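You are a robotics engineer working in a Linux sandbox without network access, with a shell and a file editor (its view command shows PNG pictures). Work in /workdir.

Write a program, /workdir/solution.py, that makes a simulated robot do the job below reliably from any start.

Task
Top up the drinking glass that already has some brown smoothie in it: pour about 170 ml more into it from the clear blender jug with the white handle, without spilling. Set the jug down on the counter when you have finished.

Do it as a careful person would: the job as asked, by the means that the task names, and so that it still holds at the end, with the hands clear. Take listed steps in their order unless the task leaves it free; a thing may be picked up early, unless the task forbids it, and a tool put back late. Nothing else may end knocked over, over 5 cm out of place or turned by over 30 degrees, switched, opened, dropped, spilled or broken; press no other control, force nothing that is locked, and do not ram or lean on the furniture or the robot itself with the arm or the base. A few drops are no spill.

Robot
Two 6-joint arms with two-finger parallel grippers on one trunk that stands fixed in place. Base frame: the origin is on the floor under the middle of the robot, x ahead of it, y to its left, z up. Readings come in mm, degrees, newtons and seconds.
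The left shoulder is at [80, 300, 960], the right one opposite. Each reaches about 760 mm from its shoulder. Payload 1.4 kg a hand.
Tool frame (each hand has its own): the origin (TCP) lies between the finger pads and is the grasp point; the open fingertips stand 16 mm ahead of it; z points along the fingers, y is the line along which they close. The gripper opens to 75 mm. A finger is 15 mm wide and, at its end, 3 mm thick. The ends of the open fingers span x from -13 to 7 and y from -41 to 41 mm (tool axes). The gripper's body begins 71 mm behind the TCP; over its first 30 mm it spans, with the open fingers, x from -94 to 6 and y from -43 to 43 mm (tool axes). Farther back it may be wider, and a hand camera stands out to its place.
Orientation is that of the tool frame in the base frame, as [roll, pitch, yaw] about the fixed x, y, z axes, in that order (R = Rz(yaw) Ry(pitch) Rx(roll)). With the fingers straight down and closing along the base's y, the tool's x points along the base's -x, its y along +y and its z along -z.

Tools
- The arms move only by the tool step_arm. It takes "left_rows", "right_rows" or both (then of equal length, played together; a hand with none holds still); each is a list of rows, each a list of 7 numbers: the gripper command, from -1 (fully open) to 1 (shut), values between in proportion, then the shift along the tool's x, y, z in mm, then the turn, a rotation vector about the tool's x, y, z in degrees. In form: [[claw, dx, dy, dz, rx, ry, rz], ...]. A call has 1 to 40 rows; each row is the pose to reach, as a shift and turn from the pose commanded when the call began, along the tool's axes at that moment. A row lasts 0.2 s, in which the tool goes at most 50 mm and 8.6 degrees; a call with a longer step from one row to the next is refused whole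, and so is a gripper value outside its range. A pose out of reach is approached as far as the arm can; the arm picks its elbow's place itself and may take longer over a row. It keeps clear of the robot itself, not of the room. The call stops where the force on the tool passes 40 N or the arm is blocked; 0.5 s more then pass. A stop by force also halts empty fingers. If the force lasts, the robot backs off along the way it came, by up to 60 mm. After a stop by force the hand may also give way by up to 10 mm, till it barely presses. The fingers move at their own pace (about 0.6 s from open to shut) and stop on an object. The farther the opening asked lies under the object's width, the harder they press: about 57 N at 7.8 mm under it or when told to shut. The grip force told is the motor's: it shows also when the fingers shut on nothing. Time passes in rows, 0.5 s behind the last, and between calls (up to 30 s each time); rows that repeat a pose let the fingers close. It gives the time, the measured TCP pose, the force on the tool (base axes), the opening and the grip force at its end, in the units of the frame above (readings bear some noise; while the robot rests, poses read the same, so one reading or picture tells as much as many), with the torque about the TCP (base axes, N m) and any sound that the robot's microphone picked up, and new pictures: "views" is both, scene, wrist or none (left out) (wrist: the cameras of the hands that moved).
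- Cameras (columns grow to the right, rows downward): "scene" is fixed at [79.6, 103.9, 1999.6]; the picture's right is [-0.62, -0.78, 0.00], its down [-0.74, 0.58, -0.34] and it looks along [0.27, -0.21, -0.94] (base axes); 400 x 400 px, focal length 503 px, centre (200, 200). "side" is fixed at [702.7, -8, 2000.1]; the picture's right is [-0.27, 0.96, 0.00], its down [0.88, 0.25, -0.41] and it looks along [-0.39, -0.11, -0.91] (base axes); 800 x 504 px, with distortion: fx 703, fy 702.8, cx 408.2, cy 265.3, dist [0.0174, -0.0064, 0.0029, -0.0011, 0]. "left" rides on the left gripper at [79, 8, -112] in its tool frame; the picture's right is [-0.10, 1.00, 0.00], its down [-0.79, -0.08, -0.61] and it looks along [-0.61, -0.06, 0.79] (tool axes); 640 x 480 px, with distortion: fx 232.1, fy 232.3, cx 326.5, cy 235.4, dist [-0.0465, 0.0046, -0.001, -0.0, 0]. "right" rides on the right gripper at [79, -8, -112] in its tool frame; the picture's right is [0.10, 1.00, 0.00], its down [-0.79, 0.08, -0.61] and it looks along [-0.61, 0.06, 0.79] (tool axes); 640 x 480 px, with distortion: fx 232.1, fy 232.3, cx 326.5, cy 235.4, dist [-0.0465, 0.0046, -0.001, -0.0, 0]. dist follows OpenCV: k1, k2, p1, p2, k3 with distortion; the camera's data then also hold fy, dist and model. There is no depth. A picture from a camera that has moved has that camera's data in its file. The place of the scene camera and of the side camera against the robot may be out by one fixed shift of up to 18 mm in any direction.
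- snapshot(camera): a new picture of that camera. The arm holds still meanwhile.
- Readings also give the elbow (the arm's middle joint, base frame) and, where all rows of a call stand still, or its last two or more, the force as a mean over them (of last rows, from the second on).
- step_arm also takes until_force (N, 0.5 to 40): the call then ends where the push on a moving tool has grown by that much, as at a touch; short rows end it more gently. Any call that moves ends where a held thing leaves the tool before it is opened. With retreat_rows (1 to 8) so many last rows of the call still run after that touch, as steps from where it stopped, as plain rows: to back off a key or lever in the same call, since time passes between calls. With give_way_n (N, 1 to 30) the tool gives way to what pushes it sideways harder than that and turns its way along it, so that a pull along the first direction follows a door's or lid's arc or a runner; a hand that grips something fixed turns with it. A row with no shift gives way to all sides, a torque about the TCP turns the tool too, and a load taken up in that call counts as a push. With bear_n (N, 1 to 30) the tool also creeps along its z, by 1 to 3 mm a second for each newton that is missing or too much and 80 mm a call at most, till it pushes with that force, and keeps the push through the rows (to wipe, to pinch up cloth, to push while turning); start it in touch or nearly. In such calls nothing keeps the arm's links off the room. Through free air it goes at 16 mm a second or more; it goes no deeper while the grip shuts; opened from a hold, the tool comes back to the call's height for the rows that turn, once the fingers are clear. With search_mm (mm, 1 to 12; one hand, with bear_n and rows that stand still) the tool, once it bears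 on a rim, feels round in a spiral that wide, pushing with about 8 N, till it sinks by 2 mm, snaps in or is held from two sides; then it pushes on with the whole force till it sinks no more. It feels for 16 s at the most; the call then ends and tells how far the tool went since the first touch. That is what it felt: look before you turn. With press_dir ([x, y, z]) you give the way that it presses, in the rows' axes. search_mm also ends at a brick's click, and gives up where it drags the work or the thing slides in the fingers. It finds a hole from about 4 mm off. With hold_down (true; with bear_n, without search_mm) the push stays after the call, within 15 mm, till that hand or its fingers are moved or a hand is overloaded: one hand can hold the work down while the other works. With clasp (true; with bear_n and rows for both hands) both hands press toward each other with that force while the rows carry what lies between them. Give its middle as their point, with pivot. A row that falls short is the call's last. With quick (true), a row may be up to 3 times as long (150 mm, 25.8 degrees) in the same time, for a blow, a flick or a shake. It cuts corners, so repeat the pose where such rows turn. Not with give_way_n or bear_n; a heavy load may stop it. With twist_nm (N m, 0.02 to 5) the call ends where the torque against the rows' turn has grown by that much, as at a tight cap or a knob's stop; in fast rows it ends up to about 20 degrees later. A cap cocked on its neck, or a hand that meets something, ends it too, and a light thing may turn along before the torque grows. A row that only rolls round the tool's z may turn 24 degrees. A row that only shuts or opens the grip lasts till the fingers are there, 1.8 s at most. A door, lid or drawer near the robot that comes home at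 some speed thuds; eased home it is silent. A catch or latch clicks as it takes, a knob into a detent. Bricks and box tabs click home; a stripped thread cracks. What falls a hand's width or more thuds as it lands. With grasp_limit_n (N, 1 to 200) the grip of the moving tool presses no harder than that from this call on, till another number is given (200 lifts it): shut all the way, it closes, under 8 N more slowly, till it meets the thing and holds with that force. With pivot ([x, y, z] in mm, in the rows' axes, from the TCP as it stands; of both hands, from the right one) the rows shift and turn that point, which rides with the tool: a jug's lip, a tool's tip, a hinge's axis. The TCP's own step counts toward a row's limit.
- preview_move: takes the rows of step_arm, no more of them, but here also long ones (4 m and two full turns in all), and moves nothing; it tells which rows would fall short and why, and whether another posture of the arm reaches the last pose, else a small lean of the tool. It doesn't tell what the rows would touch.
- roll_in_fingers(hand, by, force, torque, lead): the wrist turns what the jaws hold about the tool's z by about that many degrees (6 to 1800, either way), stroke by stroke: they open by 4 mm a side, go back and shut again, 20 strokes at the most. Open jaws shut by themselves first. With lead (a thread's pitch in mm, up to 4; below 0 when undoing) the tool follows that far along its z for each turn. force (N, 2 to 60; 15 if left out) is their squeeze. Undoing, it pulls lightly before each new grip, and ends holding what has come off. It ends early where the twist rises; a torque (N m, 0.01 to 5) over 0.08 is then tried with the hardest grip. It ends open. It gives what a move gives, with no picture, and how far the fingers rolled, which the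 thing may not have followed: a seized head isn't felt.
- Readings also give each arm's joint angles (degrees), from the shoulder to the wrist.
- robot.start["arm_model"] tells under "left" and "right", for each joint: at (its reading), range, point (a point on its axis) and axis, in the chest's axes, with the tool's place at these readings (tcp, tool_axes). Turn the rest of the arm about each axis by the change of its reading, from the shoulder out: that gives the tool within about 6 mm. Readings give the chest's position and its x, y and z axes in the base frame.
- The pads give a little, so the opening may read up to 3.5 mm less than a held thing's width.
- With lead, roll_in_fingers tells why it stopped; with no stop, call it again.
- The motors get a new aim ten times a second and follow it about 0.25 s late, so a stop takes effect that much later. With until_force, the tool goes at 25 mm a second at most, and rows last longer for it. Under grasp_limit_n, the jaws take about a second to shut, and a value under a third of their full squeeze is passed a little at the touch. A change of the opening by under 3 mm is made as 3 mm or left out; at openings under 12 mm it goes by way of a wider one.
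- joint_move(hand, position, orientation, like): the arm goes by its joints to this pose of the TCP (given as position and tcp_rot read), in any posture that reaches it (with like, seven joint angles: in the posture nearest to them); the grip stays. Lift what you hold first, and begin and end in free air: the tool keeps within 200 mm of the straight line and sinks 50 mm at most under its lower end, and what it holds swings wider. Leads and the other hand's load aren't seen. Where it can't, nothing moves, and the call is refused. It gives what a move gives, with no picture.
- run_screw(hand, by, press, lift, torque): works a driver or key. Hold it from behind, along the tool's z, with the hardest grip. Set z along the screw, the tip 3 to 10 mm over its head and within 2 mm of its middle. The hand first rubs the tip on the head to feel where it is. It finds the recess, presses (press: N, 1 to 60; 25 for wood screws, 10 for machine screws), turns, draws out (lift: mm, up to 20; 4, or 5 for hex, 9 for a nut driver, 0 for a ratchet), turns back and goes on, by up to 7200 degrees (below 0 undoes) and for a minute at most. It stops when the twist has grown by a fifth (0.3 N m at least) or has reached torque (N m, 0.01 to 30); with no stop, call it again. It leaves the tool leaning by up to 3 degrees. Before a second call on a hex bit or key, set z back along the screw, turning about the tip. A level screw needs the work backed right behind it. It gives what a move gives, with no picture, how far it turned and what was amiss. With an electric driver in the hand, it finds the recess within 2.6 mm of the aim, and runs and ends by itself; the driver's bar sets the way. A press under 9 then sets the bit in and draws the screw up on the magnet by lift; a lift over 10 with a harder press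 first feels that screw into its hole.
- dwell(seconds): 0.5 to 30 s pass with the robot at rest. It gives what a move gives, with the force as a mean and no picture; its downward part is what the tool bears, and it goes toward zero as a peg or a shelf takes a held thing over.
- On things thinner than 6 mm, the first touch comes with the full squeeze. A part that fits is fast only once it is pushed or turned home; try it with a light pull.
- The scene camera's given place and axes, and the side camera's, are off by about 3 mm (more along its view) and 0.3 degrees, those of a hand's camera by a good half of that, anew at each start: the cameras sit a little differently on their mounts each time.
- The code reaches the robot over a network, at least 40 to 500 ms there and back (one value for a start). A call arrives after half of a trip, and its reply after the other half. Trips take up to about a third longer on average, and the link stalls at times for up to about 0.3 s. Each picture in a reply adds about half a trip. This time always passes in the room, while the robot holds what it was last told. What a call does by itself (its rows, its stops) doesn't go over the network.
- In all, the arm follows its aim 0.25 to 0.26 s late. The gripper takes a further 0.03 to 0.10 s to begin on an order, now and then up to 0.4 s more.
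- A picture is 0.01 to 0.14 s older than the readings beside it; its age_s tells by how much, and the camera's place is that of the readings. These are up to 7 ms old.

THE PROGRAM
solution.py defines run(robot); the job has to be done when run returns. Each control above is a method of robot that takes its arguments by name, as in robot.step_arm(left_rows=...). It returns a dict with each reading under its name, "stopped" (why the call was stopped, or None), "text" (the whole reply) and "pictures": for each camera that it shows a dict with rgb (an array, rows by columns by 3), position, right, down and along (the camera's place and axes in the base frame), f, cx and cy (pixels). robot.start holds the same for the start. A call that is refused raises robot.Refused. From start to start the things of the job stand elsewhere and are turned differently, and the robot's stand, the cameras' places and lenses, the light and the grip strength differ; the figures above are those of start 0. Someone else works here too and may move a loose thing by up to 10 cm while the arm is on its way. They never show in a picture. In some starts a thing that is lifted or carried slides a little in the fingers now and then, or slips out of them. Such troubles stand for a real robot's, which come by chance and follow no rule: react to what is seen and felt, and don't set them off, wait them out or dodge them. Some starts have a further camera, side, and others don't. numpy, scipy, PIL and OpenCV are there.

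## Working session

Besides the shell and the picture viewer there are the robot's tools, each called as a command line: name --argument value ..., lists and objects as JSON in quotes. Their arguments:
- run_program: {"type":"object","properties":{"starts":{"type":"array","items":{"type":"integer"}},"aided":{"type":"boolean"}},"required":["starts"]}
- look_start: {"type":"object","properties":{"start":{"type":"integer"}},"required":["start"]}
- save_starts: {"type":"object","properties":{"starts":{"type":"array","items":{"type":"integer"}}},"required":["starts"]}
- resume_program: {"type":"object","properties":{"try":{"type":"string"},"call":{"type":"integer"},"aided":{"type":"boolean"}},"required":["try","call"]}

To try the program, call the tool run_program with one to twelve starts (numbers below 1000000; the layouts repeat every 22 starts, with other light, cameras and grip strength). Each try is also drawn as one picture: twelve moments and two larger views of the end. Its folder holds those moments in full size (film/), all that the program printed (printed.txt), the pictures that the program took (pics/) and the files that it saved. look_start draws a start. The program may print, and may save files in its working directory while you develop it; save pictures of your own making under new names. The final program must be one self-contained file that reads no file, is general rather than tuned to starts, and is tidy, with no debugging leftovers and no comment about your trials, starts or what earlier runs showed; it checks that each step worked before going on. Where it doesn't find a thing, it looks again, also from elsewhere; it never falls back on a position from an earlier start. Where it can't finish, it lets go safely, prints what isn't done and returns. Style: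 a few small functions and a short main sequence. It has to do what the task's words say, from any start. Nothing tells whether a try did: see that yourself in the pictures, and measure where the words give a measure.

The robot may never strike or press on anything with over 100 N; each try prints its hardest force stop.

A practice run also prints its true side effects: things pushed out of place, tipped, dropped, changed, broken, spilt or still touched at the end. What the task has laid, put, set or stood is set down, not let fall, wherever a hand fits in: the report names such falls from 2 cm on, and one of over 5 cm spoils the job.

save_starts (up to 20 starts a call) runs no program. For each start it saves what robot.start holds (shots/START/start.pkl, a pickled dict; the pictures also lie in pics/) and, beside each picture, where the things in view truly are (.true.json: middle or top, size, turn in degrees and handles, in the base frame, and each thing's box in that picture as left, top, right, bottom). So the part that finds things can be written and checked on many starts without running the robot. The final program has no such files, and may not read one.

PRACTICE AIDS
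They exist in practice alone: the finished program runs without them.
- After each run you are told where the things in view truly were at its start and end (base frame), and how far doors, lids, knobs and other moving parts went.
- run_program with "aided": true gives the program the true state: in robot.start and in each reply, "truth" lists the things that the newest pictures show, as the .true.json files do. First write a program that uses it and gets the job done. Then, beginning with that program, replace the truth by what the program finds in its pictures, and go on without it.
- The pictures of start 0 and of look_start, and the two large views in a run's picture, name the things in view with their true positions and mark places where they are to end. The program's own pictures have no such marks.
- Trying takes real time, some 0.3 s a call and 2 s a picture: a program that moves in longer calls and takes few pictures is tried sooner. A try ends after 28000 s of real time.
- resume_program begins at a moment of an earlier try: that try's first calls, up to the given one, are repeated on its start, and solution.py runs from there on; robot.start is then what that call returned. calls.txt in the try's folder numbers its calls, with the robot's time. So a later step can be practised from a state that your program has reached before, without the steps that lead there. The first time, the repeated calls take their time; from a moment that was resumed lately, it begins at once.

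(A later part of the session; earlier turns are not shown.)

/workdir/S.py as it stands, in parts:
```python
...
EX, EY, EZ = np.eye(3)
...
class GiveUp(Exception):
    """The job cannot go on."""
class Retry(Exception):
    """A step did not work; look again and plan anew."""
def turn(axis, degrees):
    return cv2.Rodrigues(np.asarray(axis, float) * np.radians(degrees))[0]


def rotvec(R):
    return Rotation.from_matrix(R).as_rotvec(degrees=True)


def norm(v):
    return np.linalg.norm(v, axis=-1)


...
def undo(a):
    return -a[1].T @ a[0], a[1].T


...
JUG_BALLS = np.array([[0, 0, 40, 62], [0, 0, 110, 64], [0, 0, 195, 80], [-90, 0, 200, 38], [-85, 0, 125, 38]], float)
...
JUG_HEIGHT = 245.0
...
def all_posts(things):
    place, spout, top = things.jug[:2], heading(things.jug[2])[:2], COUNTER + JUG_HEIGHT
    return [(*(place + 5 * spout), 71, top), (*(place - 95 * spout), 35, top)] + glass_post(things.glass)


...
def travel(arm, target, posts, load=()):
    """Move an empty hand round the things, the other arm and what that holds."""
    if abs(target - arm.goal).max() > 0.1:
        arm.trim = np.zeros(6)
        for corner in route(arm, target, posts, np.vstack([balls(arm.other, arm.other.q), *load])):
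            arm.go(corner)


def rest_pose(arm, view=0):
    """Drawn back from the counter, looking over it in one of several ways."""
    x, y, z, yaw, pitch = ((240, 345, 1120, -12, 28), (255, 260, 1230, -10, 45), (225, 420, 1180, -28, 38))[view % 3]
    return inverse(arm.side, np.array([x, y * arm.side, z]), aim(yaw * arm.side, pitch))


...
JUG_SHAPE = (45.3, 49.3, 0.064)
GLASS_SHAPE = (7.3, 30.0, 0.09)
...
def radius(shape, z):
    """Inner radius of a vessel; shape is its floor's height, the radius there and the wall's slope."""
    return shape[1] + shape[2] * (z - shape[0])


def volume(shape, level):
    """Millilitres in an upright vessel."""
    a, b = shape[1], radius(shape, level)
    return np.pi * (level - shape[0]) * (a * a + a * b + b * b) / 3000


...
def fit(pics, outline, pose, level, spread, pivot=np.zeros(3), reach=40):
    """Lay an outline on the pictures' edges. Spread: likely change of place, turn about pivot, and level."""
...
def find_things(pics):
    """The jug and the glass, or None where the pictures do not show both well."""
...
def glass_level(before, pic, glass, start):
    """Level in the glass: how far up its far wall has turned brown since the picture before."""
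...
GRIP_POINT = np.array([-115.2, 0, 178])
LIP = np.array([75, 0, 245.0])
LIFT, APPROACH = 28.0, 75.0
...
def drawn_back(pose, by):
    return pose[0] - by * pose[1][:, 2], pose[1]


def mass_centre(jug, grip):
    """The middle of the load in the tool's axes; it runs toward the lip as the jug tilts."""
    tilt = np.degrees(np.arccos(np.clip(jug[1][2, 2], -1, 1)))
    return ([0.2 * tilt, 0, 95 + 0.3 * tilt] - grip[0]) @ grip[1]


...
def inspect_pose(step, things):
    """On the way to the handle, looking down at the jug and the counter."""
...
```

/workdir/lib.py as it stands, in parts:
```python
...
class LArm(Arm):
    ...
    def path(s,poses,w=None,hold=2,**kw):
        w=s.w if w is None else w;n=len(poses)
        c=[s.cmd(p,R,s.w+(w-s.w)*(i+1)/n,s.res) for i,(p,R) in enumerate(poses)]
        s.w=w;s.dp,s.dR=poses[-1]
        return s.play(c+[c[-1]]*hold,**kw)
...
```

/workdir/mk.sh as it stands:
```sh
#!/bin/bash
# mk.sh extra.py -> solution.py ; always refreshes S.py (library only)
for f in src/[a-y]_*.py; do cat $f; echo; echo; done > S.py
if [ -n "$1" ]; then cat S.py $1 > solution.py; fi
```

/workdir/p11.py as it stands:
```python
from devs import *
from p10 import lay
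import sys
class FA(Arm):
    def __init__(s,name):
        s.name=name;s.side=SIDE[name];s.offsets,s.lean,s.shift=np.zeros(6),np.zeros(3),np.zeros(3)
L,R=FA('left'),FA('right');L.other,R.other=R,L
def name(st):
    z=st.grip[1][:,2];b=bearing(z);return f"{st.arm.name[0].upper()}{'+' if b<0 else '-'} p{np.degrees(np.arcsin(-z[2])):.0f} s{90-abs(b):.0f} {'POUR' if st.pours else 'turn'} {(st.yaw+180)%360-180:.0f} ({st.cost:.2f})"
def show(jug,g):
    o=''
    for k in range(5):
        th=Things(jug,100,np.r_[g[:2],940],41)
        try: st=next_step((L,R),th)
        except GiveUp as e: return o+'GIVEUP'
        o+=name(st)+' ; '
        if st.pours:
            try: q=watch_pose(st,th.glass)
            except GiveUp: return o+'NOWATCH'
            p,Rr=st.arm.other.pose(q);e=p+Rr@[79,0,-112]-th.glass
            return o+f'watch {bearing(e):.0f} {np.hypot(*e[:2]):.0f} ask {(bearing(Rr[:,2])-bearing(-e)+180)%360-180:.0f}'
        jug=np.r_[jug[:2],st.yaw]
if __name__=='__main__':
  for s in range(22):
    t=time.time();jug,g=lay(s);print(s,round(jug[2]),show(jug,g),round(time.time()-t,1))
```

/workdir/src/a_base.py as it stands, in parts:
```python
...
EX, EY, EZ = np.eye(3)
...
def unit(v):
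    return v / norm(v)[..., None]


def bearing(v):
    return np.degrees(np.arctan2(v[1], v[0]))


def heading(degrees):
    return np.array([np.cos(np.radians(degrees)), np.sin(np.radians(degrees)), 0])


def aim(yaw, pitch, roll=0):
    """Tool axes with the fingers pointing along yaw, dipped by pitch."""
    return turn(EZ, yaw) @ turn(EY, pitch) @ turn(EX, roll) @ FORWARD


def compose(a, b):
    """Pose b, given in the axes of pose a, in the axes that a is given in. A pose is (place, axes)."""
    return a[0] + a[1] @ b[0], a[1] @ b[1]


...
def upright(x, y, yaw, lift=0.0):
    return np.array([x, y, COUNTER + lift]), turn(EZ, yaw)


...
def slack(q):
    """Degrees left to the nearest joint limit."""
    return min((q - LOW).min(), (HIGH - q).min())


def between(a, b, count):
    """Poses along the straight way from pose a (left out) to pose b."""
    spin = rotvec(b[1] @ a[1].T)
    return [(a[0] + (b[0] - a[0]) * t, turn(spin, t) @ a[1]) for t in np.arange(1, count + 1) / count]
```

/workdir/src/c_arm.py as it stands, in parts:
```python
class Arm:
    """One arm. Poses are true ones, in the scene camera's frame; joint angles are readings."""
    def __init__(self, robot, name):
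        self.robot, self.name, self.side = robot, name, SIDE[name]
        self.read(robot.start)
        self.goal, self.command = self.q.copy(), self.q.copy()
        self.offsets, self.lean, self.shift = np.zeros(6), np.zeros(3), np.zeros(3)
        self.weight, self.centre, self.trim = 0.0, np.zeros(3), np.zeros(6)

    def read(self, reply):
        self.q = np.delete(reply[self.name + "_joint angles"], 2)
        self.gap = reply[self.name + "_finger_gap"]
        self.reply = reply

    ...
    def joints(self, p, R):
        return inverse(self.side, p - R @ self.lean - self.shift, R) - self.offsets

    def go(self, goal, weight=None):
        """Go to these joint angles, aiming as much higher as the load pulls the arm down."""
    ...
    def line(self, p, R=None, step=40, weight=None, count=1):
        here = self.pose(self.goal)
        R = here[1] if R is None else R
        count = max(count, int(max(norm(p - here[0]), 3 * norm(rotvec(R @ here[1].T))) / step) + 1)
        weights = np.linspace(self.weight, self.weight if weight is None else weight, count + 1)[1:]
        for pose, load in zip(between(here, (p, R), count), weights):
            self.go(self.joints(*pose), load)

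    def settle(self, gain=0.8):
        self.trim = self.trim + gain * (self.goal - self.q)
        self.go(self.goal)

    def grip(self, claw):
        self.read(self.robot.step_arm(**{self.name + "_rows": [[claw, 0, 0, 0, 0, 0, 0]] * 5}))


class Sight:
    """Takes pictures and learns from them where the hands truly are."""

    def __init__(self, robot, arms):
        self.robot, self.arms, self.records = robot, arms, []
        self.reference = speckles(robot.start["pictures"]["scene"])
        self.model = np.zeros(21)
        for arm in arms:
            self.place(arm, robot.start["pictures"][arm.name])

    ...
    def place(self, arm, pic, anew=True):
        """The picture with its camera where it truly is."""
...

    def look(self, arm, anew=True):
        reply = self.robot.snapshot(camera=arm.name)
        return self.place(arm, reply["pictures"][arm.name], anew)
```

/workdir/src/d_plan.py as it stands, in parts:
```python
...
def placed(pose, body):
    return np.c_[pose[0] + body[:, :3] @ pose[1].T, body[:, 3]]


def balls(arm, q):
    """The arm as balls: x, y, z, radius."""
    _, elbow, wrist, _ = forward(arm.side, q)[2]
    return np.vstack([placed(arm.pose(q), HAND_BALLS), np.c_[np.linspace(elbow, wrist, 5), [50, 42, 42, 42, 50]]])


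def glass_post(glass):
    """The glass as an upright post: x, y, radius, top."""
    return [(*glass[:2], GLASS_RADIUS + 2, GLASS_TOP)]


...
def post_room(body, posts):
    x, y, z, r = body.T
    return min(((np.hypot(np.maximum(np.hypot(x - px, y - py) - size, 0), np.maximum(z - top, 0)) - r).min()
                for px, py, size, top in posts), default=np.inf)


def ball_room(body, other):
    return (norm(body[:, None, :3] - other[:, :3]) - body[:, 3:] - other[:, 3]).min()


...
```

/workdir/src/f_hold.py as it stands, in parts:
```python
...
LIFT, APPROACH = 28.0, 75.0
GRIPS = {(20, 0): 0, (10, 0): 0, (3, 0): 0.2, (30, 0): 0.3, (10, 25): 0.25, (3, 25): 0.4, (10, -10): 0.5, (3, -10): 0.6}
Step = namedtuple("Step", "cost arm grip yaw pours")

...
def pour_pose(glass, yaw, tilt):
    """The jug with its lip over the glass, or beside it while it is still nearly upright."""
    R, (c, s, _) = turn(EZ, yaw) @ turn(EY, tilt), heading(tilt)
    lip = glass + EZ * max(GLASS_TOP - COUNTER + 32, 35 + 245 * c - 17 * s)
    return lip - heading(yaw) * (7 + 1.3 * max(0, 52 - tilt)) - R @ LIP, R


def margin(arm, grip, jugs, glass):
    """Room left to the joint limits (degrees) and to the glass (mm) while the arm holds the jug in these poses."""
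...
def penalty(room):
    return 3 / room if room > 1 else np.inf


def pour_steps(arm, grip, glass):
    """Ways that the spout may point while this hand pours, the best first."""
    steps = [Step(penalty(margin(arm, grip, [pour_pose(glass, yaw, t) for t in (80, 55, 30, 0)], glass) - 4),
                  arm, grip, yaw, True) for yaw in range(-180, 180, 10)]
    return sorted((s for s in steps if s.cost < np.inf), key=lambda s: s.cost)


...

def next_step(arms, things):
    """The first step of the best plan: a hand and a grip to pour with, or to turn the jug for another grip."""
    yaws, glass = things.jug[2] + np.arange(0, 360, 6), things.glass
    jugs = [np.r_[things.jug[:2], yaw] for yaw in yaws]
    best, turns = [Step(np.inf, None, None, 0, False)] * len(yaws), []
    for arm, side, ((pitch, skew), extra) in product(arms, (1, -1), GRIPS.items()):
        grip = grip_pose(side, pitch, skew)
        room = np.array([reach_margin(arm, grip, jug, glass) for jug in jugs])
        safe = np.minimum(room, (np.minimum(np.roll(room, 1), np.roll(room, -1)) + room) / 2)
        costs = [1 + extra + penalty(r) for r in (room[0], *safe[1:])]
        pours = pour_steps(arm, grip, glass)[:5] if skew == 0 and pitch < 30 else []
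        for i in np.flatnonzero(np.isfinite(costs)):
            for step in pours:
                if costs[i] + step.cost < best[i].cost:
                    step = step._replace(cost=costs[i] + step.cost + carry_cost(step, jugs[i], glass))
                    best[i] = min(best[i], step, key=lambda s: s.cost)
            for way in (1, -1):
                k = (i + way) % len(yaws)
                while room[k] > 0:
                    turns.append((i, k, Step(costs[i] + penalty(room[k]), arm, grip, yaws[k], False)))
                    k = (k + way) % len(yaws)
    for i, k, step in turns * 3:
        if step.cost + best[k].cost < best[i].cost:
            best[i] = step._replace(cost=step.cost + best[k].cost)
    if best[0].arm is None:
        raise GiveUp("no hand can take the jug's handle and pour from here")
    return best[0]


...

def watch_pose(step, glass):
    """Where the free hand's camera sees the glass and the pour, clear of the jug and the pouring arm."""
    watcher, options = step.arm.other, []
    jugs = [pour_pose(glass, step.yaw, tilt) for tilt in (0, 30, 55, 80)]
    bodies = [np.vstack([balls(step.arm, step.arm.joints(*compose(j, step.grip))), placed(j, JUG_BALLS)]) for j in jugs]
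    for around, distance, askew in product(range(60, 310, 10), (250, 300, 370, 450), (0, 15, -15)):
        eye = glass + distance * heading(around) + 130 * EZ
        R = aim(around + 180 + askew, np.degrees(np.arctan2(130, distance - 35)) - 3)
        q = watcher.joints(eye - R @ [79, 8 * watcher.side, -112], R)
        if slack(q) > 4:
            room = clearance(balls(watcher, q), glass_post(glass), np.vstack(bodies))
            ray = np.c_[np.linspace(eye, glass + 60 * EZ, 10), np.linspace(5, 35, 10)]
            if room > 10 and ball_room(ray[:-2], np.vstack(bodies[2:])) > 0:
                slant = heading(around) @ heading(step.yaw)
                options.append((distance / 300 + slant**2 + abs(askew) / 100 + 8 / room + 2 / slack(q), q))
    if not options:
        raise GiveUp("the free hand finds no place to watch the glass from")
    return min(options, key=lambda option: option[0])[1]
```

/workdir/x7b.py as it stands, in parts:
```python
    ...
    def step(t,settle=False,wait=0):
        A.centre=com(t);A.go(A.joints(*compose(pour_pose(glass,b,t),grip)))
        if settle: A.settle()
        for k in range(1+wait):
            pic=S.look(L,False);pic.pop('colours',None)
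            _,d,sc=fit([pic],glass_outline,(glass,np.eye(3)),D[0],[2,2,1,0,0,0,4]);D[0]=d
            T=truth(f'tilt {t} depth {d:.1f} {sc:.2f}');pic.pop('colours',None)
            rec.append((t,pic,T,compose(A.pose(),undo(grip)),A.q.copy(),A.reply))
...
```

```bash
cd /workdir && python3 - <<'E'
s=open('src/f_hold.py').read()
s=s.replace('Step = namedtuple("Step", "cost arm grip yaw pours")','Step = namedtuple("Step", "cost arm grip yaw lookout")')
a=s.index('def pour_steps(');b=s.index('def next_step(')
s=s[:a]+'''def lookouts(arm, glass):
    """Places round the glass that this hand's camera can take: cost, joint angles, eye, way of looking, balls."""
    for around, distance, askew in product(range(80, 300, 10), (250, 300, 360, 430), (0, 12, -12, 24, -24)):
        eye, yaw = glass + distance * heading(around) + 130 * EZ, around + 180 + askew
        R = aim(yaw, np.degrees(np.arctan2(130, distance - 35)) - 2 + abs(askew) / 12)
        q = arm.joints(eye - R @ [79, 8 * arm.side, -112], R)
        if slack(q) > 3:
            yield distance / 600 + abs(askew) / 200 + 1 / slack(q), q, eye, heading(yaw), balls(arm, q)


def best_lookout(arm, grip, yaw, glass, places):
    """Cost and joint angles of the place that best shows the glass and the tilted jug, clear of the pouring arm."""
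    jugs = [pour_pose(glass, yaw, tilt) for tilt in (0, 30, 60, 80)]
    bodies = [np.vstack([balls(arm, arm.joints(*compose(jug, grip))), placed(jug, JUG_BALLS)]) for jug in jugs]
    best = (np.inf, None)
    for cost, q, eye, ahead, body in places:
        cost += (unit(glass - eye) @ heading(yaw)) ** 2
        ray = np.c_[np.linspace(eye, glass + 60 * EZ, 10), np.linspace(5, 35, 10)][:-2]
        if cost < best[0] and unit(jugs[2][0] - eye) @ ahead > 0.75 and ball_room(ray, np.vstack(bodies[2:])) > 0:
            best = min(best, (cost + penalty(ball_room(body, np.vstack(bodies)) - 20), q), key=lambda b: b[0])
    return best


def pour_steps(arm, grip, glass, places):
    """Ways that the spout may point while this hand pours, the jug being on the robot's side of the glass."""
    steps = []
    for yaw in range(-60, 101, 10):
        cost = penalty(margin(arm, grip, [pour_pose(glass, yaw, tilt) for tilt in (80, 55, 30, 0)], glass) - 4)
        if cost < np.inf:
            view, lookout = best_lookout(arm, grip, yaw, glass, places)
            steps.append(Step(cost + view + max(0, abs(yaw) - 80) / 100, arm, grip, yaw, lookout))
    return sorted(steps, key=lambda step: step.cost)


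def way_round(glass, a, b, count):
    """Poses from pose a (left out) to pose b, on a curve that passes the glass on the robot's side."""
    ends = [(np.hypot(*(p - glass)[:2]), bearing(p - glass) % 360, p[2] - glass[2]) for p, _ in (a, b)]
    curve = np.linspace(*ends, count + 1)[1:]
    return [(glass + r * heading(angle) + z * EZ, R) for (r, angle, z), (_, R) in zip(curve, between(a, b, count))]


def carry_cost(step, jug, glass):
    """Cost of carrying the jug from its place to where the pour begins."""
    swing = abs(bearing(jug - glass) % 360 - (step.yaw + 180))
    way = way_round(glass, upright(*jug, LIFT), pour_pose(glass, step.yaw, 0), 8)
    if swing > 135 or min(post_room(placed(pose, JUG_BALLS), glass_post(glass)) for pose in way) < 18:
        return np.inf
    return penalty(margin(step.arm, step.grip, way, glass)) + (swing / 110) ** 2


'''+s[b:]
s=s.replace('''    best, turns = [Step(np.inf, None, None, 0, False)] * len(yaws), []
''','''    best, turns = [Step(np.inf, None, None, 0, None)] * len(yaws), []
    places = {arm: list(lookouts(arm.other, glass)) for arm in arms}
''').replace('pour_steps(arm, grip, glass)[:5]','pour_steps(arm, grip, glass, places[arm])').replace('yaws[k], False','yaws[k], None')
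s=s[:s.index('def watch_pose(')].rstrip()+'\n'
open('src/f_hold.py','w').write(s)
s=open('p11.py').read()
s=s.replace('st.pours','st.lookout is not None').replace('''            try: q=watch_pose(st,th.glass)
            except GiveUp: return o+'NOWATCH'
''','''            q=st.lookout
''')
open('p11.py','w').write(s)
E
./mk.sh; python3 p11.py
```

```text
0 111 R+ p10 s0 POUR 90 (2.15) ; watch 171 360 ask -1 2.2
1 -155 L- p20 s0 turn -83 (5.95) ; R- p10 s0 POUR 0 (2.77) ; watch 121 302 ask -13 4.5
2 91 R+ p3 s0 POUR 100 (2.48) ; watch -179 360 ask -1 1.6
3 124 R+ p10 s0 POUR 80 (2.09) ; watch 171 360 ask -1 1.8
4 -27 L+ p10 s25 turn 9 (4.84) ; L+ p3 s0 POUR 40 (3.40) ; watch -111 430 ask 1 1.5
5 -102 R- p3 s0 turn -60 (6.14) ; R- p10 s25 turn 6 (4.67) ; L+ p3 s0 POUR 30 (3.07) ; watch -101 430 ask 1 2.8
6 -112 R- p10 s0 POUR 10 (3.37) ; watch 131 302 ask -13 2.2
7 55 R+ p10 s25 turn 37 (4.70) ; L+ p3 s0 POUR 40 (3.23) ; watch -111 430 ask 1 1.5
8 115 R+ p20 s0 turn 55 (4.15) ; L+ p10 s0 POUR 30 (2.91) ; watch -111 430 ask 1 2.6
9 -173 L- p3 s-10 turn -143 (4.88) ; L- p10 s0 POUR -60 (3.09) ; watch -141 360 ask 1 2.8
10 2 L+ p10 s0 POUR 20 (2.80) ; watch -111 362 ask 13 2.0
11 -4 L+ p10 s0 POUR 30 (2.78) ; watch -111 430 ask 1 1.0
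12 15 L+ p10 s0 POUR 40 (3.05) ; watch -101 430 ask 1 1.0
13 -11 R- p10 s25 turn -53 (4.81) ; R- p3 s0 POUR -10 (3.32) ; watch 111 302 ask -13 3.3
14 -105 R- p10 s0 turn -63 (5.74) ; R- p10 s25 turn -3 (4.58) ; L+ p3 s0 POUR 30 (3.00) ; watch -101 430 ask 1 2.8
15 85 R+ p10 s0 POUR 90 (2.10) ; watch 171 360 ask -1 2.1
16 -2 L+ p10 s0 POUR 40 (3.06) ; watch -111 430 ask 1 1.2
17 96 R+ p10 s0 POUR 80 (2.00) ; watch 161 360 ask -1 2.0
18 74 L+ p3 s0 POUR 30 (3.15) ; watch -111 430 ask 1 1.3
19 7 L+ p10 s0 POUR 20 (3.00) ; watch -101 302 ask 13 2.0
20 4 L+ p10 s0 POUR 40 (2.86) ; watch -101 430 ask 1 1.4
21 82 R+ p20 s0 turn 58 (4.04) ; L+ p10 s0 POUR 30 (2.80) ; watch -101 430 ask 1 3.0
```

```bash
cd /workdir && df -h . | tail -1; du -sh runs; python3 - <<'E'
s=open('src/c_arm.py').read()
s=s.replace('''    def __init__(self, robot, arms):
        self.robot, self.arms, self.records = robot, arms, []
        self.reference''','''    def __init__(self, robot, arms):
        self.robot, self.arms, self.records = robot, arms, []
        self.reference''')
s=s.replace('''    def look(self, arm, anew=True):
        reply = self.robot.snapshot(camera=arm.name)
        return self.place(arm, reply["pictures"][arm.name], anew)
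''','''    def snap(self, camera):
        reply = self.robot.snapshot(camera=camera)
        return dict(reply["pictures"][camera], time=reply["t"] - reply["pictures"][camera].get("age_s", 0))

    def look(self, arm, anew=True):
        return self.place(arm, self.snap(arm.name), anew)

    def again(self, arm, view):
        """A new picture from a hand that has not moved since this view."""
        pic = self.snap(arm.name)
        return dict({k: v for k, v in view.items() if k != "colours"}, rgb=pic["rgb"], time=pic["time"])
''')
s=s.replace('''        self.read(robot.start)
''','''        self.read(robot.start)
        self.other = None
''')
open('src/c_arm.py','w').write(s)
E
cat > src/g_act.py <<'E'
AMOUNT = 170.0
OPEN, AJAR, SHUT = -1, -0.25, 1
SAME = (np.zeros(3), np.eye(3))
INSIDE = np.random.default_rng(0).uniform([-62, -62, JUG_SHAPE[0]], [62, 62, JUG_HEIGHT], (40000, 3))
SPECK = np.ptp(INSIDE, axis=0).prod() / len(INSIDE) / 1000
INSIDE = INSIDE[norm(INSIDE[:, :2]) < radius(JUG_SHAPE, INSIDE[:, 2])]


def surface_height(millilitres, up):
    """How far this much smoothie reaches along the vertical, given in the jug's axes."""
    return np.sort(INSIDE @ up)[int(millilitres / SPECK)]


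def brim_tilt(millilitres):
    """The tilt at which this much smoothie comes up to the spout."""
    for tilt in np.arange(30, 88, 0.5):
        up = turn(EY, tilt)[2]
        if surface_height(max(millilitres, 0), up) > (LIP - 10 * EX) @ up:
            break
    return tilt


def locate(sight):
    """The jug and the glass as seen from where the hands are now, or None."""
    pics = [sight.look(arm) for arm in sight.arms]
    return find_things([pic for pic in pics if pic["placed"]] + [sight.snap("scene")])


def survey(sight, known):
    """Draw both hands back and find the things; look from elsewhere till they show."""
    for view in range(6):
        for arm in sight.arms:
            travel(arm, rest_pose(arm, view), all_posts(known) if known else [])
        things = locate(sight)
        if things:
            return things
    raise GiveUp("the jug and the glass are not both to be seen")


def inspect(sight, step, things):
    """Go near the handle and see that nothing has been moved meanwhile."""
    travel(step.arm, inspect_pose(step, things), all_posts(things))
    seen = locate(sight)
    if not seen or max(norm(seen.jug[:2] - things.jug[:2]), norm(seen.glass - things.glass)) > 15:
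        raise Retry("the things are no longer where they were")
    return seen


def reach_handle(sight, step, things):
    """Bring the open fingers round the handle, sighting it on the way. Returns the jug's pose."""
    arm, jug = step.arm, upright(*things.jug)
    arm.grip(AJAR)
    travel(arm, arm.joints(*drawn_back(compose(jug, step.grip), APPROACH)), all_posts(things))
    for back in (APPROACH, 45):
        arm.line(*drawn_back(compose(jug, step.grip), back))
        arm.settle()
        jug, _, score = fit([sight.look(arm, False)], jug_outline, jug, things.level, [6, 6, 4, 1, 1, 3, 1], GRIP_POINT)
        if score < 0.2:
            raise Retry("the handle is not before the hand")
    arm.line(*compose(jug, step.grip), step=20)
    arm.settle()
    return jug


class Load:
    """The jug in one hand. Flex is how far the loaded arm's readings lie from the true hand."""

    def __init__(self, sight, step, level, home):
        self.sight, self.arm, self.grip, self.home = sight, step.arm, step.grip, home
        self.content, self.level, self.flex = volume(JUG_SHAPE, level), level, SAME
        self.target = home

    def pose(self):
        return compose(self.arm.pose(), undo(compose(self.grip, self.flex)))

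    def move(self, jug, share=1.0, gain=0.5):
        """Bring the jug to this pose, bearing this share of its weight."""
        arm, self.target = self.arm, jug
        arm.centre = mass_centre(jug, self.grip)
        arm.go(arm.joints(*compose(jug, compose(self.grip, self.flex))), share * (5 + 0.0103 * self.content))
        arm.trim = arm.trim + gain * (arm.goal - arm.q)
        if not self.held():
            raise Retry("the jug has left the fingers")

    def held(self):
        return 11 < self.arm.gap < 26

    def check(self):
        """See how the jug sits in the fingers."""
        pic = self.sight.look(self.arm, False)
        guess = compose(pic["tool"], undo(self.grip))
        jug, _, score = fit([pic], held_outline, guess, self.level, [5, 5, 5, 3, 3, 3, 0], GRIP_POINT)
        if not self.held() or score < 0.18:
            raise Retry("the jug does not sit well in the fingers")
        self.grip = compose(undo(jug), pic["tool"])

    def sight_lip(self, pic):
        """Correct the flex by the other hand's picture. Returns how far the lip lay from its reading."""
        guess = self.pose()
        level = surface_height(self.content, guess[1][2])
        jug, _, score = fit([pic], jug_outline, guess, level, [7, 7, 5, 2, 2, 2, 4], np.array([0, 0, 150.0]))
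        if score < 0.15:
            raise Retry("the jug is not to be seen by the glass")
        self.flex = compose(undo(compose(jug, self.grip)), self.arm.pose())
        return norm(jug[0] + jug[1] @ LIP - guess[0] - guess[1] @ LIP)


def raised(pose, by):
    return pose[0] + by * EZ, pose[1]


def pick_up(load):
    load.arm.grip(SHUT)
    load.check()
    start = load.pose()
    for share, lift in ((0.3, 1), (0.6, 3), (0.88, 5), (1, 18)):
        load.move(raised(start, lift), share, 0)
    for _ in range(2):
        load.move(raised(load.home, LIFT))
    load.check()


def carry(load, glass, jug):
    here = load.target
    count = int(max(norm(jug[0] - here[0]), 3 * norm(rotvec(jug[1] @ here[1].T))) / 40) + 1
    for pose in way_round(glass, here, jug, count):
        load.move(pose)


def put_down(load, jug):
    """Lower the jug onto the counter at this pose, and hand its weight over."""
    load.check()
    for lift in (LIFT, 14, 10):
        load.move(raised(jug, lift))
    for lift in (5, 0):
        load.move(raised(jug, lift), 1, 0)
    trim = load.arm.trim
    for share in (0.67, 0.33, 0):
        load.arm.trim = share * trim
        load.move(jug, share, 0)


def let_go(arm):
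    arm.grip(AJAR)
    arm.line(*drawn_back(arm.pose(arm.goal), APPROACH), weight=0)


def watch_glass(load, step, things):
    """Bring the free hand to its lookout. Returns its view, and the glass's place and level in it."""
    watcher = load.arm.other
    travel(watcher, step.lookout, glass_post(things.glass), [placed(load.pose(), JUG_BALLS)])
    view = load.sight.look(watcher)
    glass, depth, score = fit([view], glass_outline, upright(*things.glass[:2], 0), things.depth, [6, 6, 2, 0, 0, 0, 3])
    if score < 0.2:
        raise Retry("the glass is no longer where it was")
    return view, glass[0], depth


def take_aim(load, view, glass, yaw):
    """Tilt the jug till the smoothie is nearly at the spout, with the lip over the glass. Returns the tilt."""
    tilts = np.linspace(0, brim_tilt(load.content) - 7, 7)
    for i, tilt in enumerate(tilts):
        load.move(pour_pose(glass, yaw, tilt))
        if i % 2 == 0:
            load.sight_lip(load.sight.again(load.arm.other, view))
    for _ in range(5):
        load.move(pour_pose(glass, yaw, tilt))
        if load.sight_lip(load.sight.again(load.arm.other, view)) < 5:
            return tilt
    raise Retry("the lip does not come to rest over the glass")


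def pour(load, view, glass, yaw, tilt, depth, goal):
    """Tilt on, keeping a gentle stream, till the glass is about to hold the goal."""
    before = load.sight.again(load.arm.other, view)
    content, limit = load.content, brim_tilt(load.content - AMOUNT) + 8
    times, amounts, rate = [before["time"]], [volume(GLASS_SHAPE, depth)], 0
    while amounts[-1] + rate * 1.0 < goal:
        wanted = np.clip((goal - amounts[-1]) / 4, 7, 20)
        if rate < wanted:
            tilt += 0.4 + 0.06 * (wanted - rate)
            if tilt > limit:
                raise Retry("the level in the glass does not rise as it should")
            load.move(pour_pose(glass, yaw, tilt), gain=0.3)
        pic = load.sight.again(load.arm.other, view)
        times.append(pic["time"])
        amounts.append(volume(GLASS_SHAPE, glass_level(before, pic, glass, depth)))
        rate = (amounts[-1] - np.interp(times[-1] - 1.2, times, amounts)) / 1.2
        load.content = content - (amounts[-1] - amounts[0])
    return before


def tilt_back(load, glass, yaw):
    tilt = np.degrees(np.arccos(np.clip(load.target[1][2, 2], -1, 1)))
    for tilt in np.linspace(tilt, 0, int(tilt / 11) + 2)[1:]:
        load.move(pour_pose(glass, yaw, tilt))
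E
cat > src/h_main.py <<'E'
def run(robot):
    left, right = Arm(robot, "left"), Arm(robot, "right")
    left.other, right.other = right, left
    sight, things = Sight(robot, (left, right)), None
    for arm in sight.arms:
        if arm.q[2] > 105:
            arm.line(arm.pose()[0] + [-30, 0, 130])
    for attempt in range(6):
        things = survey(sight, things)
        step = next_step(sight.arms, things)
        things = inspect(sight, step, things)
        jug = reach_handle(sight, step, things)
        home = (jug[0], turn(EZ, bearing(jug[1][:, 0])))
        load = Load(sight, step, things.level, home)
        pick_up(load)
        if step.lookout is None:
            home = (home[0], turn(EZ, step.yaw))
            carry(load, things.glass, raised(home, LIFT))
            things = things._replace(jug=np.r_[things.jug[:2], step.yaw])
        else:
            carry(load, things.glass, pour_pose(things.glass, step.yaw, 0))
            view, glass, depth = watch_glass(load, step, things)
            tilt = take_aim(load, view, glass, step.yaw)
            before = pour(load, view, glass, step.yaw, tilt, depth, volume(GLASS_SHAPE, depth) + AMOUNT)
            tilt_back(load, glass, step.yaw)
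            glass_level(before, sight.again(step.arm.other, view), glass, depth)
            travel(step.arm.other, rest_pose(step.arm.other), glass_post(glass), [placed(load.pose(), JUG_BALLS)])
            load.flex, load.level = SAME, load.level - 20
            carry(load, things.glass, raised(home, LIFT))
        put_down(load, home)
        let_go(step.arm)
        if step.lookout is not None:
            break
    survey(sight, things)
E
cat > dbg.py <<'E'
import builtins,pickle,traceback
np.set_printoptions(precision=1,suppress=True,linewidth=200)
def print(*a): builtins.print(*a,file=open('log.txt','a'),flush=True)
DBG={'t':0,'truth':[],'rec':[],'jug':None,'glass':None}
def true_jug(t):
    c=np.array(t['centre']);h=np.array(t['handles'][0])
    def res(x):
        R=turn(EZ,x[0])@turn(EY,x[1])@turn(EX,x[2])
        return np.r_[(c+R@[-63,0,54.5]-h)/0.5,((bearing(R[:,0])-t['yaw']+180)%360-180)/0.3,(np.degrees(np.arccos(R[2,2]))-t['tilt'])/0.3]
    x=min((least_squares(res,[t['yaw'],s*t['tilt']+.1,0.1]) for s in (1,-1)),key=lambda r:r.cost).x
    R=turn(EZ,x[0])@turn(EY,x[1])@turn(EX,x[2]);return c-R@[-27,0,122.5],R
class Spy:
    def __init__(s,r): s.r=r;s.start=r.start;s.Refused=r.Refused;s.note(r.start)
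    def note(s,rep):
        DBG['t']=rep['t']
        for t in rep.get('truth') or []:
            if 'jug' in t['name']: DBG['jug']=t
            if 'patterned' in t['name']: DBG['glass']=np.r_[t['centre'][:2],940]
        if rep.get('stopped'): print('  STOPPED',rep['t'],rep['stopped'])
        if 'thud' in rep.get('text',''): print('  SOUND',rep['t'],rep['text'][-200:])
    def __getattr__(s,k):
        def f(**a):
            rep=getattr(s.r,k)(**a);s.note(rep);return rep
        return f
def wrap(owner,name,after):
    f=owner[name] if isinstance(owner,dict) else getattr(owner,name)
    def g(*a,**k):
        r=f(*a,**k);after(r,*a,**k);return r
    if isinstance(owner,dict): owner[name]=g
    else: setattr(owner,name,g)
def slim(p): return {k:v for k,v in p.items() if k!='colours'}
def tj():
    t=DBG['jug'];return f"true yaw {t['yaw']} tilt {t['tilt']} {t['centre']}" if t else ''
GL=globals();SC=[]
wrap(GL,'fit',lambda r,*a,**k:SC.append(round(float(r[2]),2)))
def a_find(r,pics):
    print(f"{DBG['t']:.0f} find",len(pics),SC[-2:],*( [r.jug,round(r.level,1),r.glass[:2],round(r.depth,1)] if r else [None]),tj(),DBG['glass'])
    if not r: DBG['rec'].append(('find',[slim(p) for p in pics]))
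wrap(GL,'find_things',a_find)
def a_step(st,*a):
    z=st.grip[1][:,2];b=bearing(z);print(f"PLAN {st.arm.name[0].upper()}{'+' if b<0 else '-'} p{np.degrees(np.arcsin(-z[2])):.0f} s{90-abs(b):.0f} {'POUR' if st.lookout is not None else 'turn'} {(st.yaw+180)%360-180:.0f} ({st.cost:.2f})");DBG['grip']=st.grip
wrap(GL,'next_step',a_step)
wrap(GL,'reach_handle',lambda r,*a:print(f"{DBG['t']:.0f} reach",SC[-2:],r[0],round(bearing(r[1][:,0])),tj()))
wrap(Load,'check',lambda r,s:print(f"{DBG['t']:.0f} check",SC[-1],'gap',s.arm.gap,s.grip[0]-DBG['grip'][0],rotvec(DBG['grip'][1]@s.grip[1].T),tj()))
def a_watch(r,*a):
    DBG['g']=r[1];print(f"{DBG['t']:.0f} watch",SC[-1],r[0]['placed'],r[1],round(r[2],1));DBG['rec'].append(('watch',slim(r[0]),r[1],r[2],DBG['glass']))
wrap(GL,'watch_glass',a_watch)
def lip_true():
    if not DBG['jug']: return ''
    j=true_jug(DBG['jug']);return j[0]+j[1]@LIP-DBG['glass']
_sl=Load.sight_lip
def sl(s,pic):
    g=s.pose();DBG['rec'].append(('lip',slim(pic),g,s.content,DBG['jug'] and true_jug(DBG['jug']),DBG['g'],DBG['glass']));r=_sl(s,pic);j=s.pose()
    print(f"{DBG['t']:.0f} lip",SC[-1],'tilt',round(np.degrees(np.arccos(j[1][2,2])),1),DBG['jug'] and DBG['jug']['tilt'],'guess',g[0]+g[1]@LIP-DBG['g'],'seen',j[0]+j[1]@LIP-DBG['g'],'true',lip_true());DBG['load']=s;return r
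Load.sight_lip=sl
def a_level(r,before,pic,glass,start):
    s=DBG['load'];print(f"{pic['time']:.1f} level {r:.1f} ml {volume(GLASS_SHAPE,r)-volume(GLASS_SHAPE,start):.0f} tilt {np.degrees(np.arccos(s.target[1][2,2])):.1f} {np.degrees(np.arccos(s.pose()[1][2,2])):.1f}",DBG['jug'] and DBG['jug']['tilt'],lip_true())
    DBG['rec'].append(('level',slim(pic),r,s.pose(),s.content,DBG['jug'] and true_jug(DBG['jug'])))
wrap(GL,'glass_level',a_level)
_run=run
def run(robot):
    try: _run(Spy(robot))
    except Exception: print(traceback.format_exc()[-700:])
    print('END',DBG['t'])
    for r in DBG['rec']:
        for p in (r[1] if r[0]=='find' else [r[1]]): p['rgb']=cv2.imencode('.jpg',p['rgb'],[1,97])[1];p.pop('gripper',None) if r[0]=='level' else 0
    pickle.dump(DBG['rec'],open('rec.pkl','wb'))
E
./mk.sh dbg.py; python3 - <<'E'
import json
t=json.load(open('/workdir/shots/0/pics/000_scene.true.json'))['things'][0]
import numpy as np
d=np.array(t['handles'][0])-t['centre'];print(np.hypot(*d[:2]),d[2])
import sys;sys.path.insert(0,'/workdir')
from S import *
print([(l,round(volume(JUG_SHAPE,l)),brim_tilt(volume(JUG_SHAPE,l)),brim_tilt(volume(JUG_SHAPE,l)-170)) for l in (92,100,108)])
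E
```

```text
/dev/vda        252G  2.4G   79G   3% /
752M	runs
90.24965373894794 54.0
[(92, 379, np.float64(70.5), np.float64(75.5)), (100, 448, np.float64(69.0), np.float64(73.5)), (108, 519, np.float64(67.0), np.float64(71.5))]
```

```bash
cd /workdir && sed -i 's/\[-63,0,54.5\]/[-90,0,54]/' dbg.py && ./mk.sh dbg.py
```

```text
(no output)
```

run_program --starts '[0,10]' --aided true

```text
start 0: the program ran to its end; ended at 4 s after 3 calls; force stops 0; side effects: none; picture: runs/025_start0/film.png
truly, at the start (base frame, mm): blender jug middle [451.0, -132.0, 1063.0], turned 111.0 degrees; patterned glass middle [437.0, 62.0, 997.0], turned 128.0 degrees; top left drawer middle [574.0, 445.0, 813.0], slid to 0.0 (shut 0.0, open 475.0); pulse button middle [603.0, 540.0, 986.0], slid to -0.0 (shut 0.0, open 4.0); blender speed dial middle [597.0, 600.0, 993.0], turned to 0.0 degrees (shut 0.0, open 135.0); spinach leaf middle [643.0, -413.0, 960.0], turned -101.0 degrees; spinach leaf middle [656.0, -536.0, 958.0], turned -124.0 degrees
truly, at the end (base frame, mm): blender jug middle [451.0, -132.0, 1063.0], turned 111.0 degrees; patterned glass middle [437.0, 62.0, 997.0], turned 128.0 degrees; pulse button middle [603.0, 540.0, 986.0], slid to -0.0 (shut 0.0, open 4.0); spinach leaf middle [643.0, -413.0, 960.0], turned -101.0 degrees
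truly, parts that move: top left drawer slides from 0 (shut) to 475 (open) mm: 0 at the start, 0 to 0 on the way, 0 at the end; pulse button slides from 0 (shut) to 4 (open) mm: -0 at the start, -0 to -0 on the way, -0 at the end; blender speed dial turns from 0 (shut) to 135 (open) degrees: 0 at the start, 0 to 0 on the way, 0 at the end

start 10: the program ran to its end; ended at 4 s after 3 calls; force stops 0; side effects: none; picture: runs/025_start10/film.png
truly, at the start (base frame, mm): blender jug middle [489.0, -174.0, 1063.0], turned 2.0 degrees; patterned glass middle [557.0, 82.0, 997.0], turned -6.0 degrees; top left drawer middle [624.0, 445.0, 813.0], slid to 0.0 (shut 0.0, open 475.0); pulse button middle [653.0, 540.0, 986.0], slid to -0.0 (shut 0.0, open 4.0)
truly, at the end (base frame, mm): blender jug middle [489.0, -174.0, 1063.0], turned 2.0 degrees; patterned glass middle [557.0, 82.0, 997.0], turned -6.0 degrees
truly, parts that move: top left drawer slides from 0 (shut) to 475 (open) mm: 0 at the start, 0 to 0 on the way, 0 at the end; pulse button slides from 0 (shut) to 4 (open) mm: -0 at the start, -0 to -0 on the way, -0 at the end
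```

```bash
cd /workdir; for d in $(ls -d runs/* | tail -2); do echo == $d; cut -c1-220 $d/log.txt; done
```

```text
== runs/025_start0
, line 963, in run
    things = survey(sight, things)
  File "solution.py", line 790, in survey
    things = locate(sight)
  File "solution.py", line 781, in locate
    pics = [sight.look(arm) for arm in sight.arms]
            ~~~~~~~~~~^^^^^
  File "solution.py", line 331, in look
    return self.place(arm, self.snap(arm.name), anew)
                           ~~~~~~~~~^^^^^^^^^^
  File "solution.py", line 327, in snap
    reply = self.robot.snapshot(camera=camera)
  File "solution.py", line 1013, in f
    rep=getattr(s.r,k)(**a);s.note(rep);return rep
                            ~~~~~~^^^^^
  File "solution.py", line 1005, in note
    DBG['t']=rep['t']
             ~~~^^^^^
KeyError: 't'

END 3.5
== runs/025_start10
, line 963, in run
    things = survey(sight, things)
  File "solution.py", line 790, in survey
    things = locate(sight)
  File "solution.py", line 781, in locate
    pics = [sight.look(arm) for arm in sight.arms]
            ~~~~~~~~~~^^^^^
  File "solution.py", line 331, in look
    return self.place(arm, self.snap(arm.name), anew)
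                           ~~~~~~~~~^^^^^^^^^^
  File "solution.py", line 327, in snap
    reply = self.robot.snapshot(camera=camera)
  File "solution.py", line 1013, in f
    rep=getattr(s.r,k)(**a);s.note(rep);return rep
                            ~~~~~~^^^^^
  File "solution.py", line 1005, in note
    DBG['t']=rep['t']
             ~~~^^^^^
KeyError: 't'

END 3.7
```

```bash
cd /workdir && ls runs/024_start0/pics | head -8; cat $(ls runs/024_start0/pics/*.json | sed -n 8p); echo; sed -n 40,52p runs/024_start0/calls.txt | cut -c1-150; python3 - <<'E'
import pickle
r=pickle.load(open('/workdir/runs/024_start0/rec.pkl','rb'))
print(r[20][1].keys(), r[20][1].get('age_s'));print(r[20][5].keys());print(r[20][5]['text'])
E
wc -l src/*
```

```text
000_left.json
000_left.png
000_right.json
000_right.png
000_scene.json
000_scene.png
000_side.json
000_side.png
{"position": [233.2, 168.1, 1090.6], "right": [0.5167, 0.8548, 0.0482], "down": [-0.5135, 0.2643, 0.8164], "along": [0.6851, -0.4467, 0.5754], "f": 232.1, "cx": 326.5, "cy": 235.4, "fy": 232.3, "dist": [-0.0465, 0.0046, -0.001, -0.0, 0], "model": "radial", "age_s": 0.034}
40 32.6 s joint_move
41 32.8 s snapshot
42 33.0 s snapshot
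43 34.1 s joint_move
44 34.2 s snapshot
45 34.5 s snapshot
46 35.5 s joint_move
47 36.3 s joint_move
48 36.5 s snapshot
49 36.8 s snapshot
50 37.7 s joint_move
51 38.6 s joint_move
52 38.7 s snapshot
dict_keys(['position', 'right', 'down', 'along', 'f', 'cx', 'cy', 'fy', 'dist', 'model', 'age_s', 'rgb', 'tool', 'gripper', 'placed']) 0.027
dict_keys(['stopped', 'text', 't', 'left_position', 'left_tcp_rot', 'left_ft_force', 'left_moment', 'left_finger_gap', 'left_grasp_force', 'left_joint angles', 'left_elbow', 'right_position', 'right_tcp_rot', 'right_ft_force', 'right_moment', 'right_finger_gap', 'right_grasp_force', 'right_joint angles', 'right_elbow', 'chest position', 'chest axes', 'truth', 'pictures'])
t: 51.2
left_position: [330.7, 106.3, 1158.4]
left_tcp_rot: [-154.6, 85.9, 174.2]
left_ft_force: [-0.3, -1.4, 0.3]
left_moment: [-0.08, 0.0, 0.06]
left_finger_gap: 74.9
left_grasp_force: 0.1
left_joint angles: [39.3, -39.9, 0.0, 131.0, 2.7, 97.9, 2.3]
left_elbow: [-56.1, 395.1, 1162.0]
right_position: [450.0, -78.6, 1232.6]
right_tcp_rot: [-89.3, 19.9, -93.2]
right_ft_force: [-2.4, -5.2, -12.9]
right_moment: [0.14, 0.07, -0.01]
right_finger_gap: 16.3
right_grasp_force: 56.9
right_joint angles: [50.3, 2.0, 0.0, 97.2, -10.3, 143.8, -71.1]
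right_elbow: [79.1, -278.0, 1224.1]
chest position: [0.1, 0.1, 960.0]
chest axes: [[1.0, 0.0, -0.0002], [0.0, 1.0, 0.0], [0.0002, 0.0, 1.0]]
  123 src/a_base.py
  102 src/b_cam.py
  109 src/c_arm.py
   78 src/d_plan.py
  187 src/e_see.py
  145 src/f_hold.py
  196 src/g_act.py
   34 src/h_main.py
  974 total
```

```bash
cd /workdir && python3 - <<'E'
s=open('src/c_arm.py').read()
s=s.replace('''        reply = self.robot.snapshot(camera=camera)
        return dict(reply["pictures"][camera], time=reply["t"] - reply["pictures"][camera].get("age_s", 0))
''','''        return self.robot.snapshot(camera=camera)["pictures"][camera]
''').replace('''        pic = self.snap(arm.name)
        return dict({k: v for k, v in view.items() if k != "colours"}, rgb=pic["rgb"], time=pic["time"])
''','''        return dict({k: v for k, v in view.items() if k != "colours"}, rgb=self.snap(arm.name)["rgb"])
''')
open('src/c_arm.py','w').write(s)
s=open('src/g_act.py').read()
a=s.index('    times, amounts, rate');b=s.index('    return before')
s=s[:a]+'''    start = amount = volume(GLASS_SHAPE, depth)
    rate = 0
    while amount + rate * 1.5 < goal:
        tilt += np.clip(0.07 * (np.clip((goal - amount) / 4, 8, 20) - rate), -0.5, 1.4)
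        if tilt > limit:
            raise Retry("the level in the glass does not rise as it should")
        then, had = load.arm.reply["t"], amount
        load.move(pour_pose(glass, yaw, tilt), gain=0.3)
        amount = volume(GLASS_SHAPE, glass_level(before, load.sight.again(load.arm.other, view), glass, depth))
        rate = (amount - had) / (load.arm.reply["t"] - then)
        load.content = content - (amount - start)
'''+s[b:]
open('src/g_act.py','w').write(s)
s=open('dbg.py').read()
s=s.replace("DBG['t']=rep['t']","DBG['t']=rep.get('t',DBG['t'])").replace("pic['time']","DBG['t']")
open('dbg.py','w').write(s)
E
./mk.sh dbg.py
```

```text
(no output)
```

run_program --starts '[0,10]' --aided true

```text
start 0: the program ran to its end; ended at 34 s after 34 calls; force stops 0; side effects: jug is still touched; picture: runs/026_start0/film.png
truly, at the start (base frame, mm): blender jug middle [451.0, -132.0, 1063.0], turned 111.0 degrees; patterned glass middle [437.0, 62.0, 997.0], turned 128.0 degrees; top left drawer middle [574.0, 445.0, 813.0], slid to 0.0 (shut 0.0, open 475.0); pulse button middle [603.0, 540.0, 986.0], slid to -0.0 (shut 0.0, open 4.0); blender speed dial middle [597.0, 600.0, 993.0], turned to 0.0 degrees (shut 0.0, open 135.0); spinach leaf middle [643.0, -413.0, 960.0], turned -101.0 degrees; spinach leaf middle [656.0, -536.0, 958.0], turned -124.0 degrees
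truly, at the end (base frame, mm): blender jug middle [443.0, -103.0, 1091.0], turned 81.0 degrees; patterned glass middle [437.0, 62.0, 997.0], turned 128.0 degrees; blender lid middle [730.0, -270.0, 964.0], turned -90.0 degrees; spinach leaf middle [643.0, -413.0, 960.0], turned -101.0 degrees; spinach leaf middle [718.0, -374.0, 959.0], turned 21.0 degrees; spinach leaf middle [717.0, -441.0, 959.0], turned 38.0 degrees; wooden board middle [685.0, -472.0, 948.0], turned -90.0 degrees
truly, parts that move: top left drawer slides from 0 (shut) to 475 (open) mm: 0 at the start, 0 to 0 on the way, 0 at the end; pulse button slides from 0 (shut) to 4 (open) mm: -0 at the start, -0 to -0 on the way, -0 at the end; blender speed dial turns from 0 (shut) to 135 (open) degrees: 0 at the start, 0 to 0 on the way, 0 at the end

start 10: the program ran to its end; ended at 34 s after 37 calls; force stops 1, the hardest at 40 N; side effects: jug is still touched; picture: runs/026_start10/film.png
truly, at the start (base frame, mm): blender jug middle [489.0, -174.0, 1063.0], turned 2.0 degrees; patterned glass middle [557.0, 82.0, 997.0], turned -6.0 degrees; top left drawer middle [624.0, 445.0, 813.0], slid to 0.0 (shut 0.0, open 475.0); pulse button middle [653.0, 540.0, 986.0], slid to -0.0 (shut 0.0, open 4.0)
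truly, at the end (base frame, mm): blender jug middle [366.0, -47.0, 1083.0], turned -38.0 degrees; patterned glass middle [557.0, 82.0, 997.0], turned -6.0 degrees; spinach leaf middle [693.0, -413.0, 960.0], turned -101.0 degrees; blender lid middle [780.0, -270.0, 964.0], turned -90.0 degrees; spinach leaf middle [768.0, -374.0, 959.0], turned 21.0 degrees; wooden board middle [735.0, -472.0, 948.0], turned -90.0 degrees; spinach leaf middle [767.0, -441.0, 959.0], turned 38.0 degrees
truly, parts that move: top left drawer slides from 0 (shut) to 475 (open) mm: 0 at the start, 0 to 0 on the way, 0 at the end; pulse button slides from 0 (shut) to 4 (open) mm: -0 at the start, -0 to -0 on the way, -0 at the end
```

```bash
cd /workdir; for d in $(ls -d runs/* | tail -2); do echo == $d; cut -c1-220 $d/log.txt; done
```

```text
== runs/026_start0
4 find 3 [0.38, 0.45] [442.  -99.3 110.7] 101.0 [434.8  69.8] 42.2 true yaw 111.0 tilt 0 [451.0, -132.0, 1063.0] [437.  62. 940.]
PLAN R+ p10 s0 POUR 90 (2.19)
9 find 3 [0.43, 0.46] [ 439.9 -101.3  112.4] 101.8 [434.4  70.9] 42.3 true yaw 111.0 tilt 0 [451.0, -132.0, 1063.0] [437.  62. 940.]
22 reach [0.6, 0.58] [ 442.6 -105.7  937.9] 112 true yaw 111.0 tilt 0 [451.0, -132.0, 1063.0]
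23 check 0.34 gap 16.0 [ 2.3 -1.9 -3.5] [ 1.1 -2.2  0.5] true yaw 108.0 tilt 4 [454.0, -131.0, 1065.0]
29 check 0.37 gap 16.0 [ 1.9 -1.7 -3.9] [ 1.7 -1.9  0.4] true yaw 107.0 tilt 3 [459.0, -126.0, 1088.0]
Traceback (most recent call last):
  File "solution.py", line 1048, in run
    try: _run(Spy(robot))
         ~~~~^^^^^^^^^^^^
  File "solution.py", line 972, in run
    view, glass, depth = watch_glass(load, step, things)
                         ~~~~~~~~~~~^^^^^^^^^^^^^^^^^^^^
  File "solution.py", line 1014, in g
    r=f(*a,**k);after(r,*a,**k);return r
  File "solution.py", line 909, in watch_glass
    raise Retry("the glass is no longer where it was")
<run_path>.Retry: the glass is no longer where it was

END 33.7
== runs/026_start10
4 find 3 [0.42, 0.51] [ 517.  -161.6    3.3] 105.2 [561.2  89.1] 41.9 true yaw 2.0 tilt 0 [489.0, -174.0, 1063.0] [557.  82. 940.]
PLAN L+ p10 s0 POUR 20 (2.78)
9 find 3 [0.46, 0.5] [ 517.4 -162.8    2.3] 105.1 [561.2  89.1] 41.6 true yaw 2.0 tilt 0 [489.0, -174.0, 1063.0] [557.  82. 940.]
20 reach [0.49, 0.51] [ 522.9 -160.8  944. ] -1 true yaw 2.0 tilt 0 [489.0, -174.0, 1063.0]
22 check 0.3 gap 17.0 [-0.2 -0.7 -2.4] [ 0.6 -2.2  1. ] true yaw 1.0 tilt 2 [486.0, -174.0, 1063.0]
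27 check 0.29 gap 17.0 [ 0.9 -1.6 -4.6] [ 0.5 -0.5 -2.5] true yaw 0.0 tilt 1 [486.0, -180.0, 1086.0]
  STOPPED 33.9 stopped (right hand): the force on the tool passed its limit at 40 N (the readings are from after the stop); the commanded pose is now the measured one
le "solution.py", line 1014, in g
    r=f(*a,**k);after(r,*a,**k);return r
  File "solution.py", line 905, in watch_glass
    travel(watcher, step.lookout, glass_post(things.glass), [placed(load.pose(), JUG_BALLS)])
    ~~~~~~^^^^^^^^^^^^^^^^^^^^^^^^^^^^^^^^^^^^^^^^^^^^^^^^^^^^^^^^^^^^^^^^^^^^^^^^^^^^^^^^^^^
  File "solution.py", line 410, in travel
    arm.go(corner)
    ~~~~~~^^^^^^^^
  File "solution.py", line 267, in go
    raise Retry(f"the {self.name} arm did not get there: {trouble}")
<run_path>.Retry: the right arm did not get there: stopped (right hand): the force on the tool passed its limit at 40 N (the readings are from after the stop); the commanded pose is now the measured one

END 33.9
```

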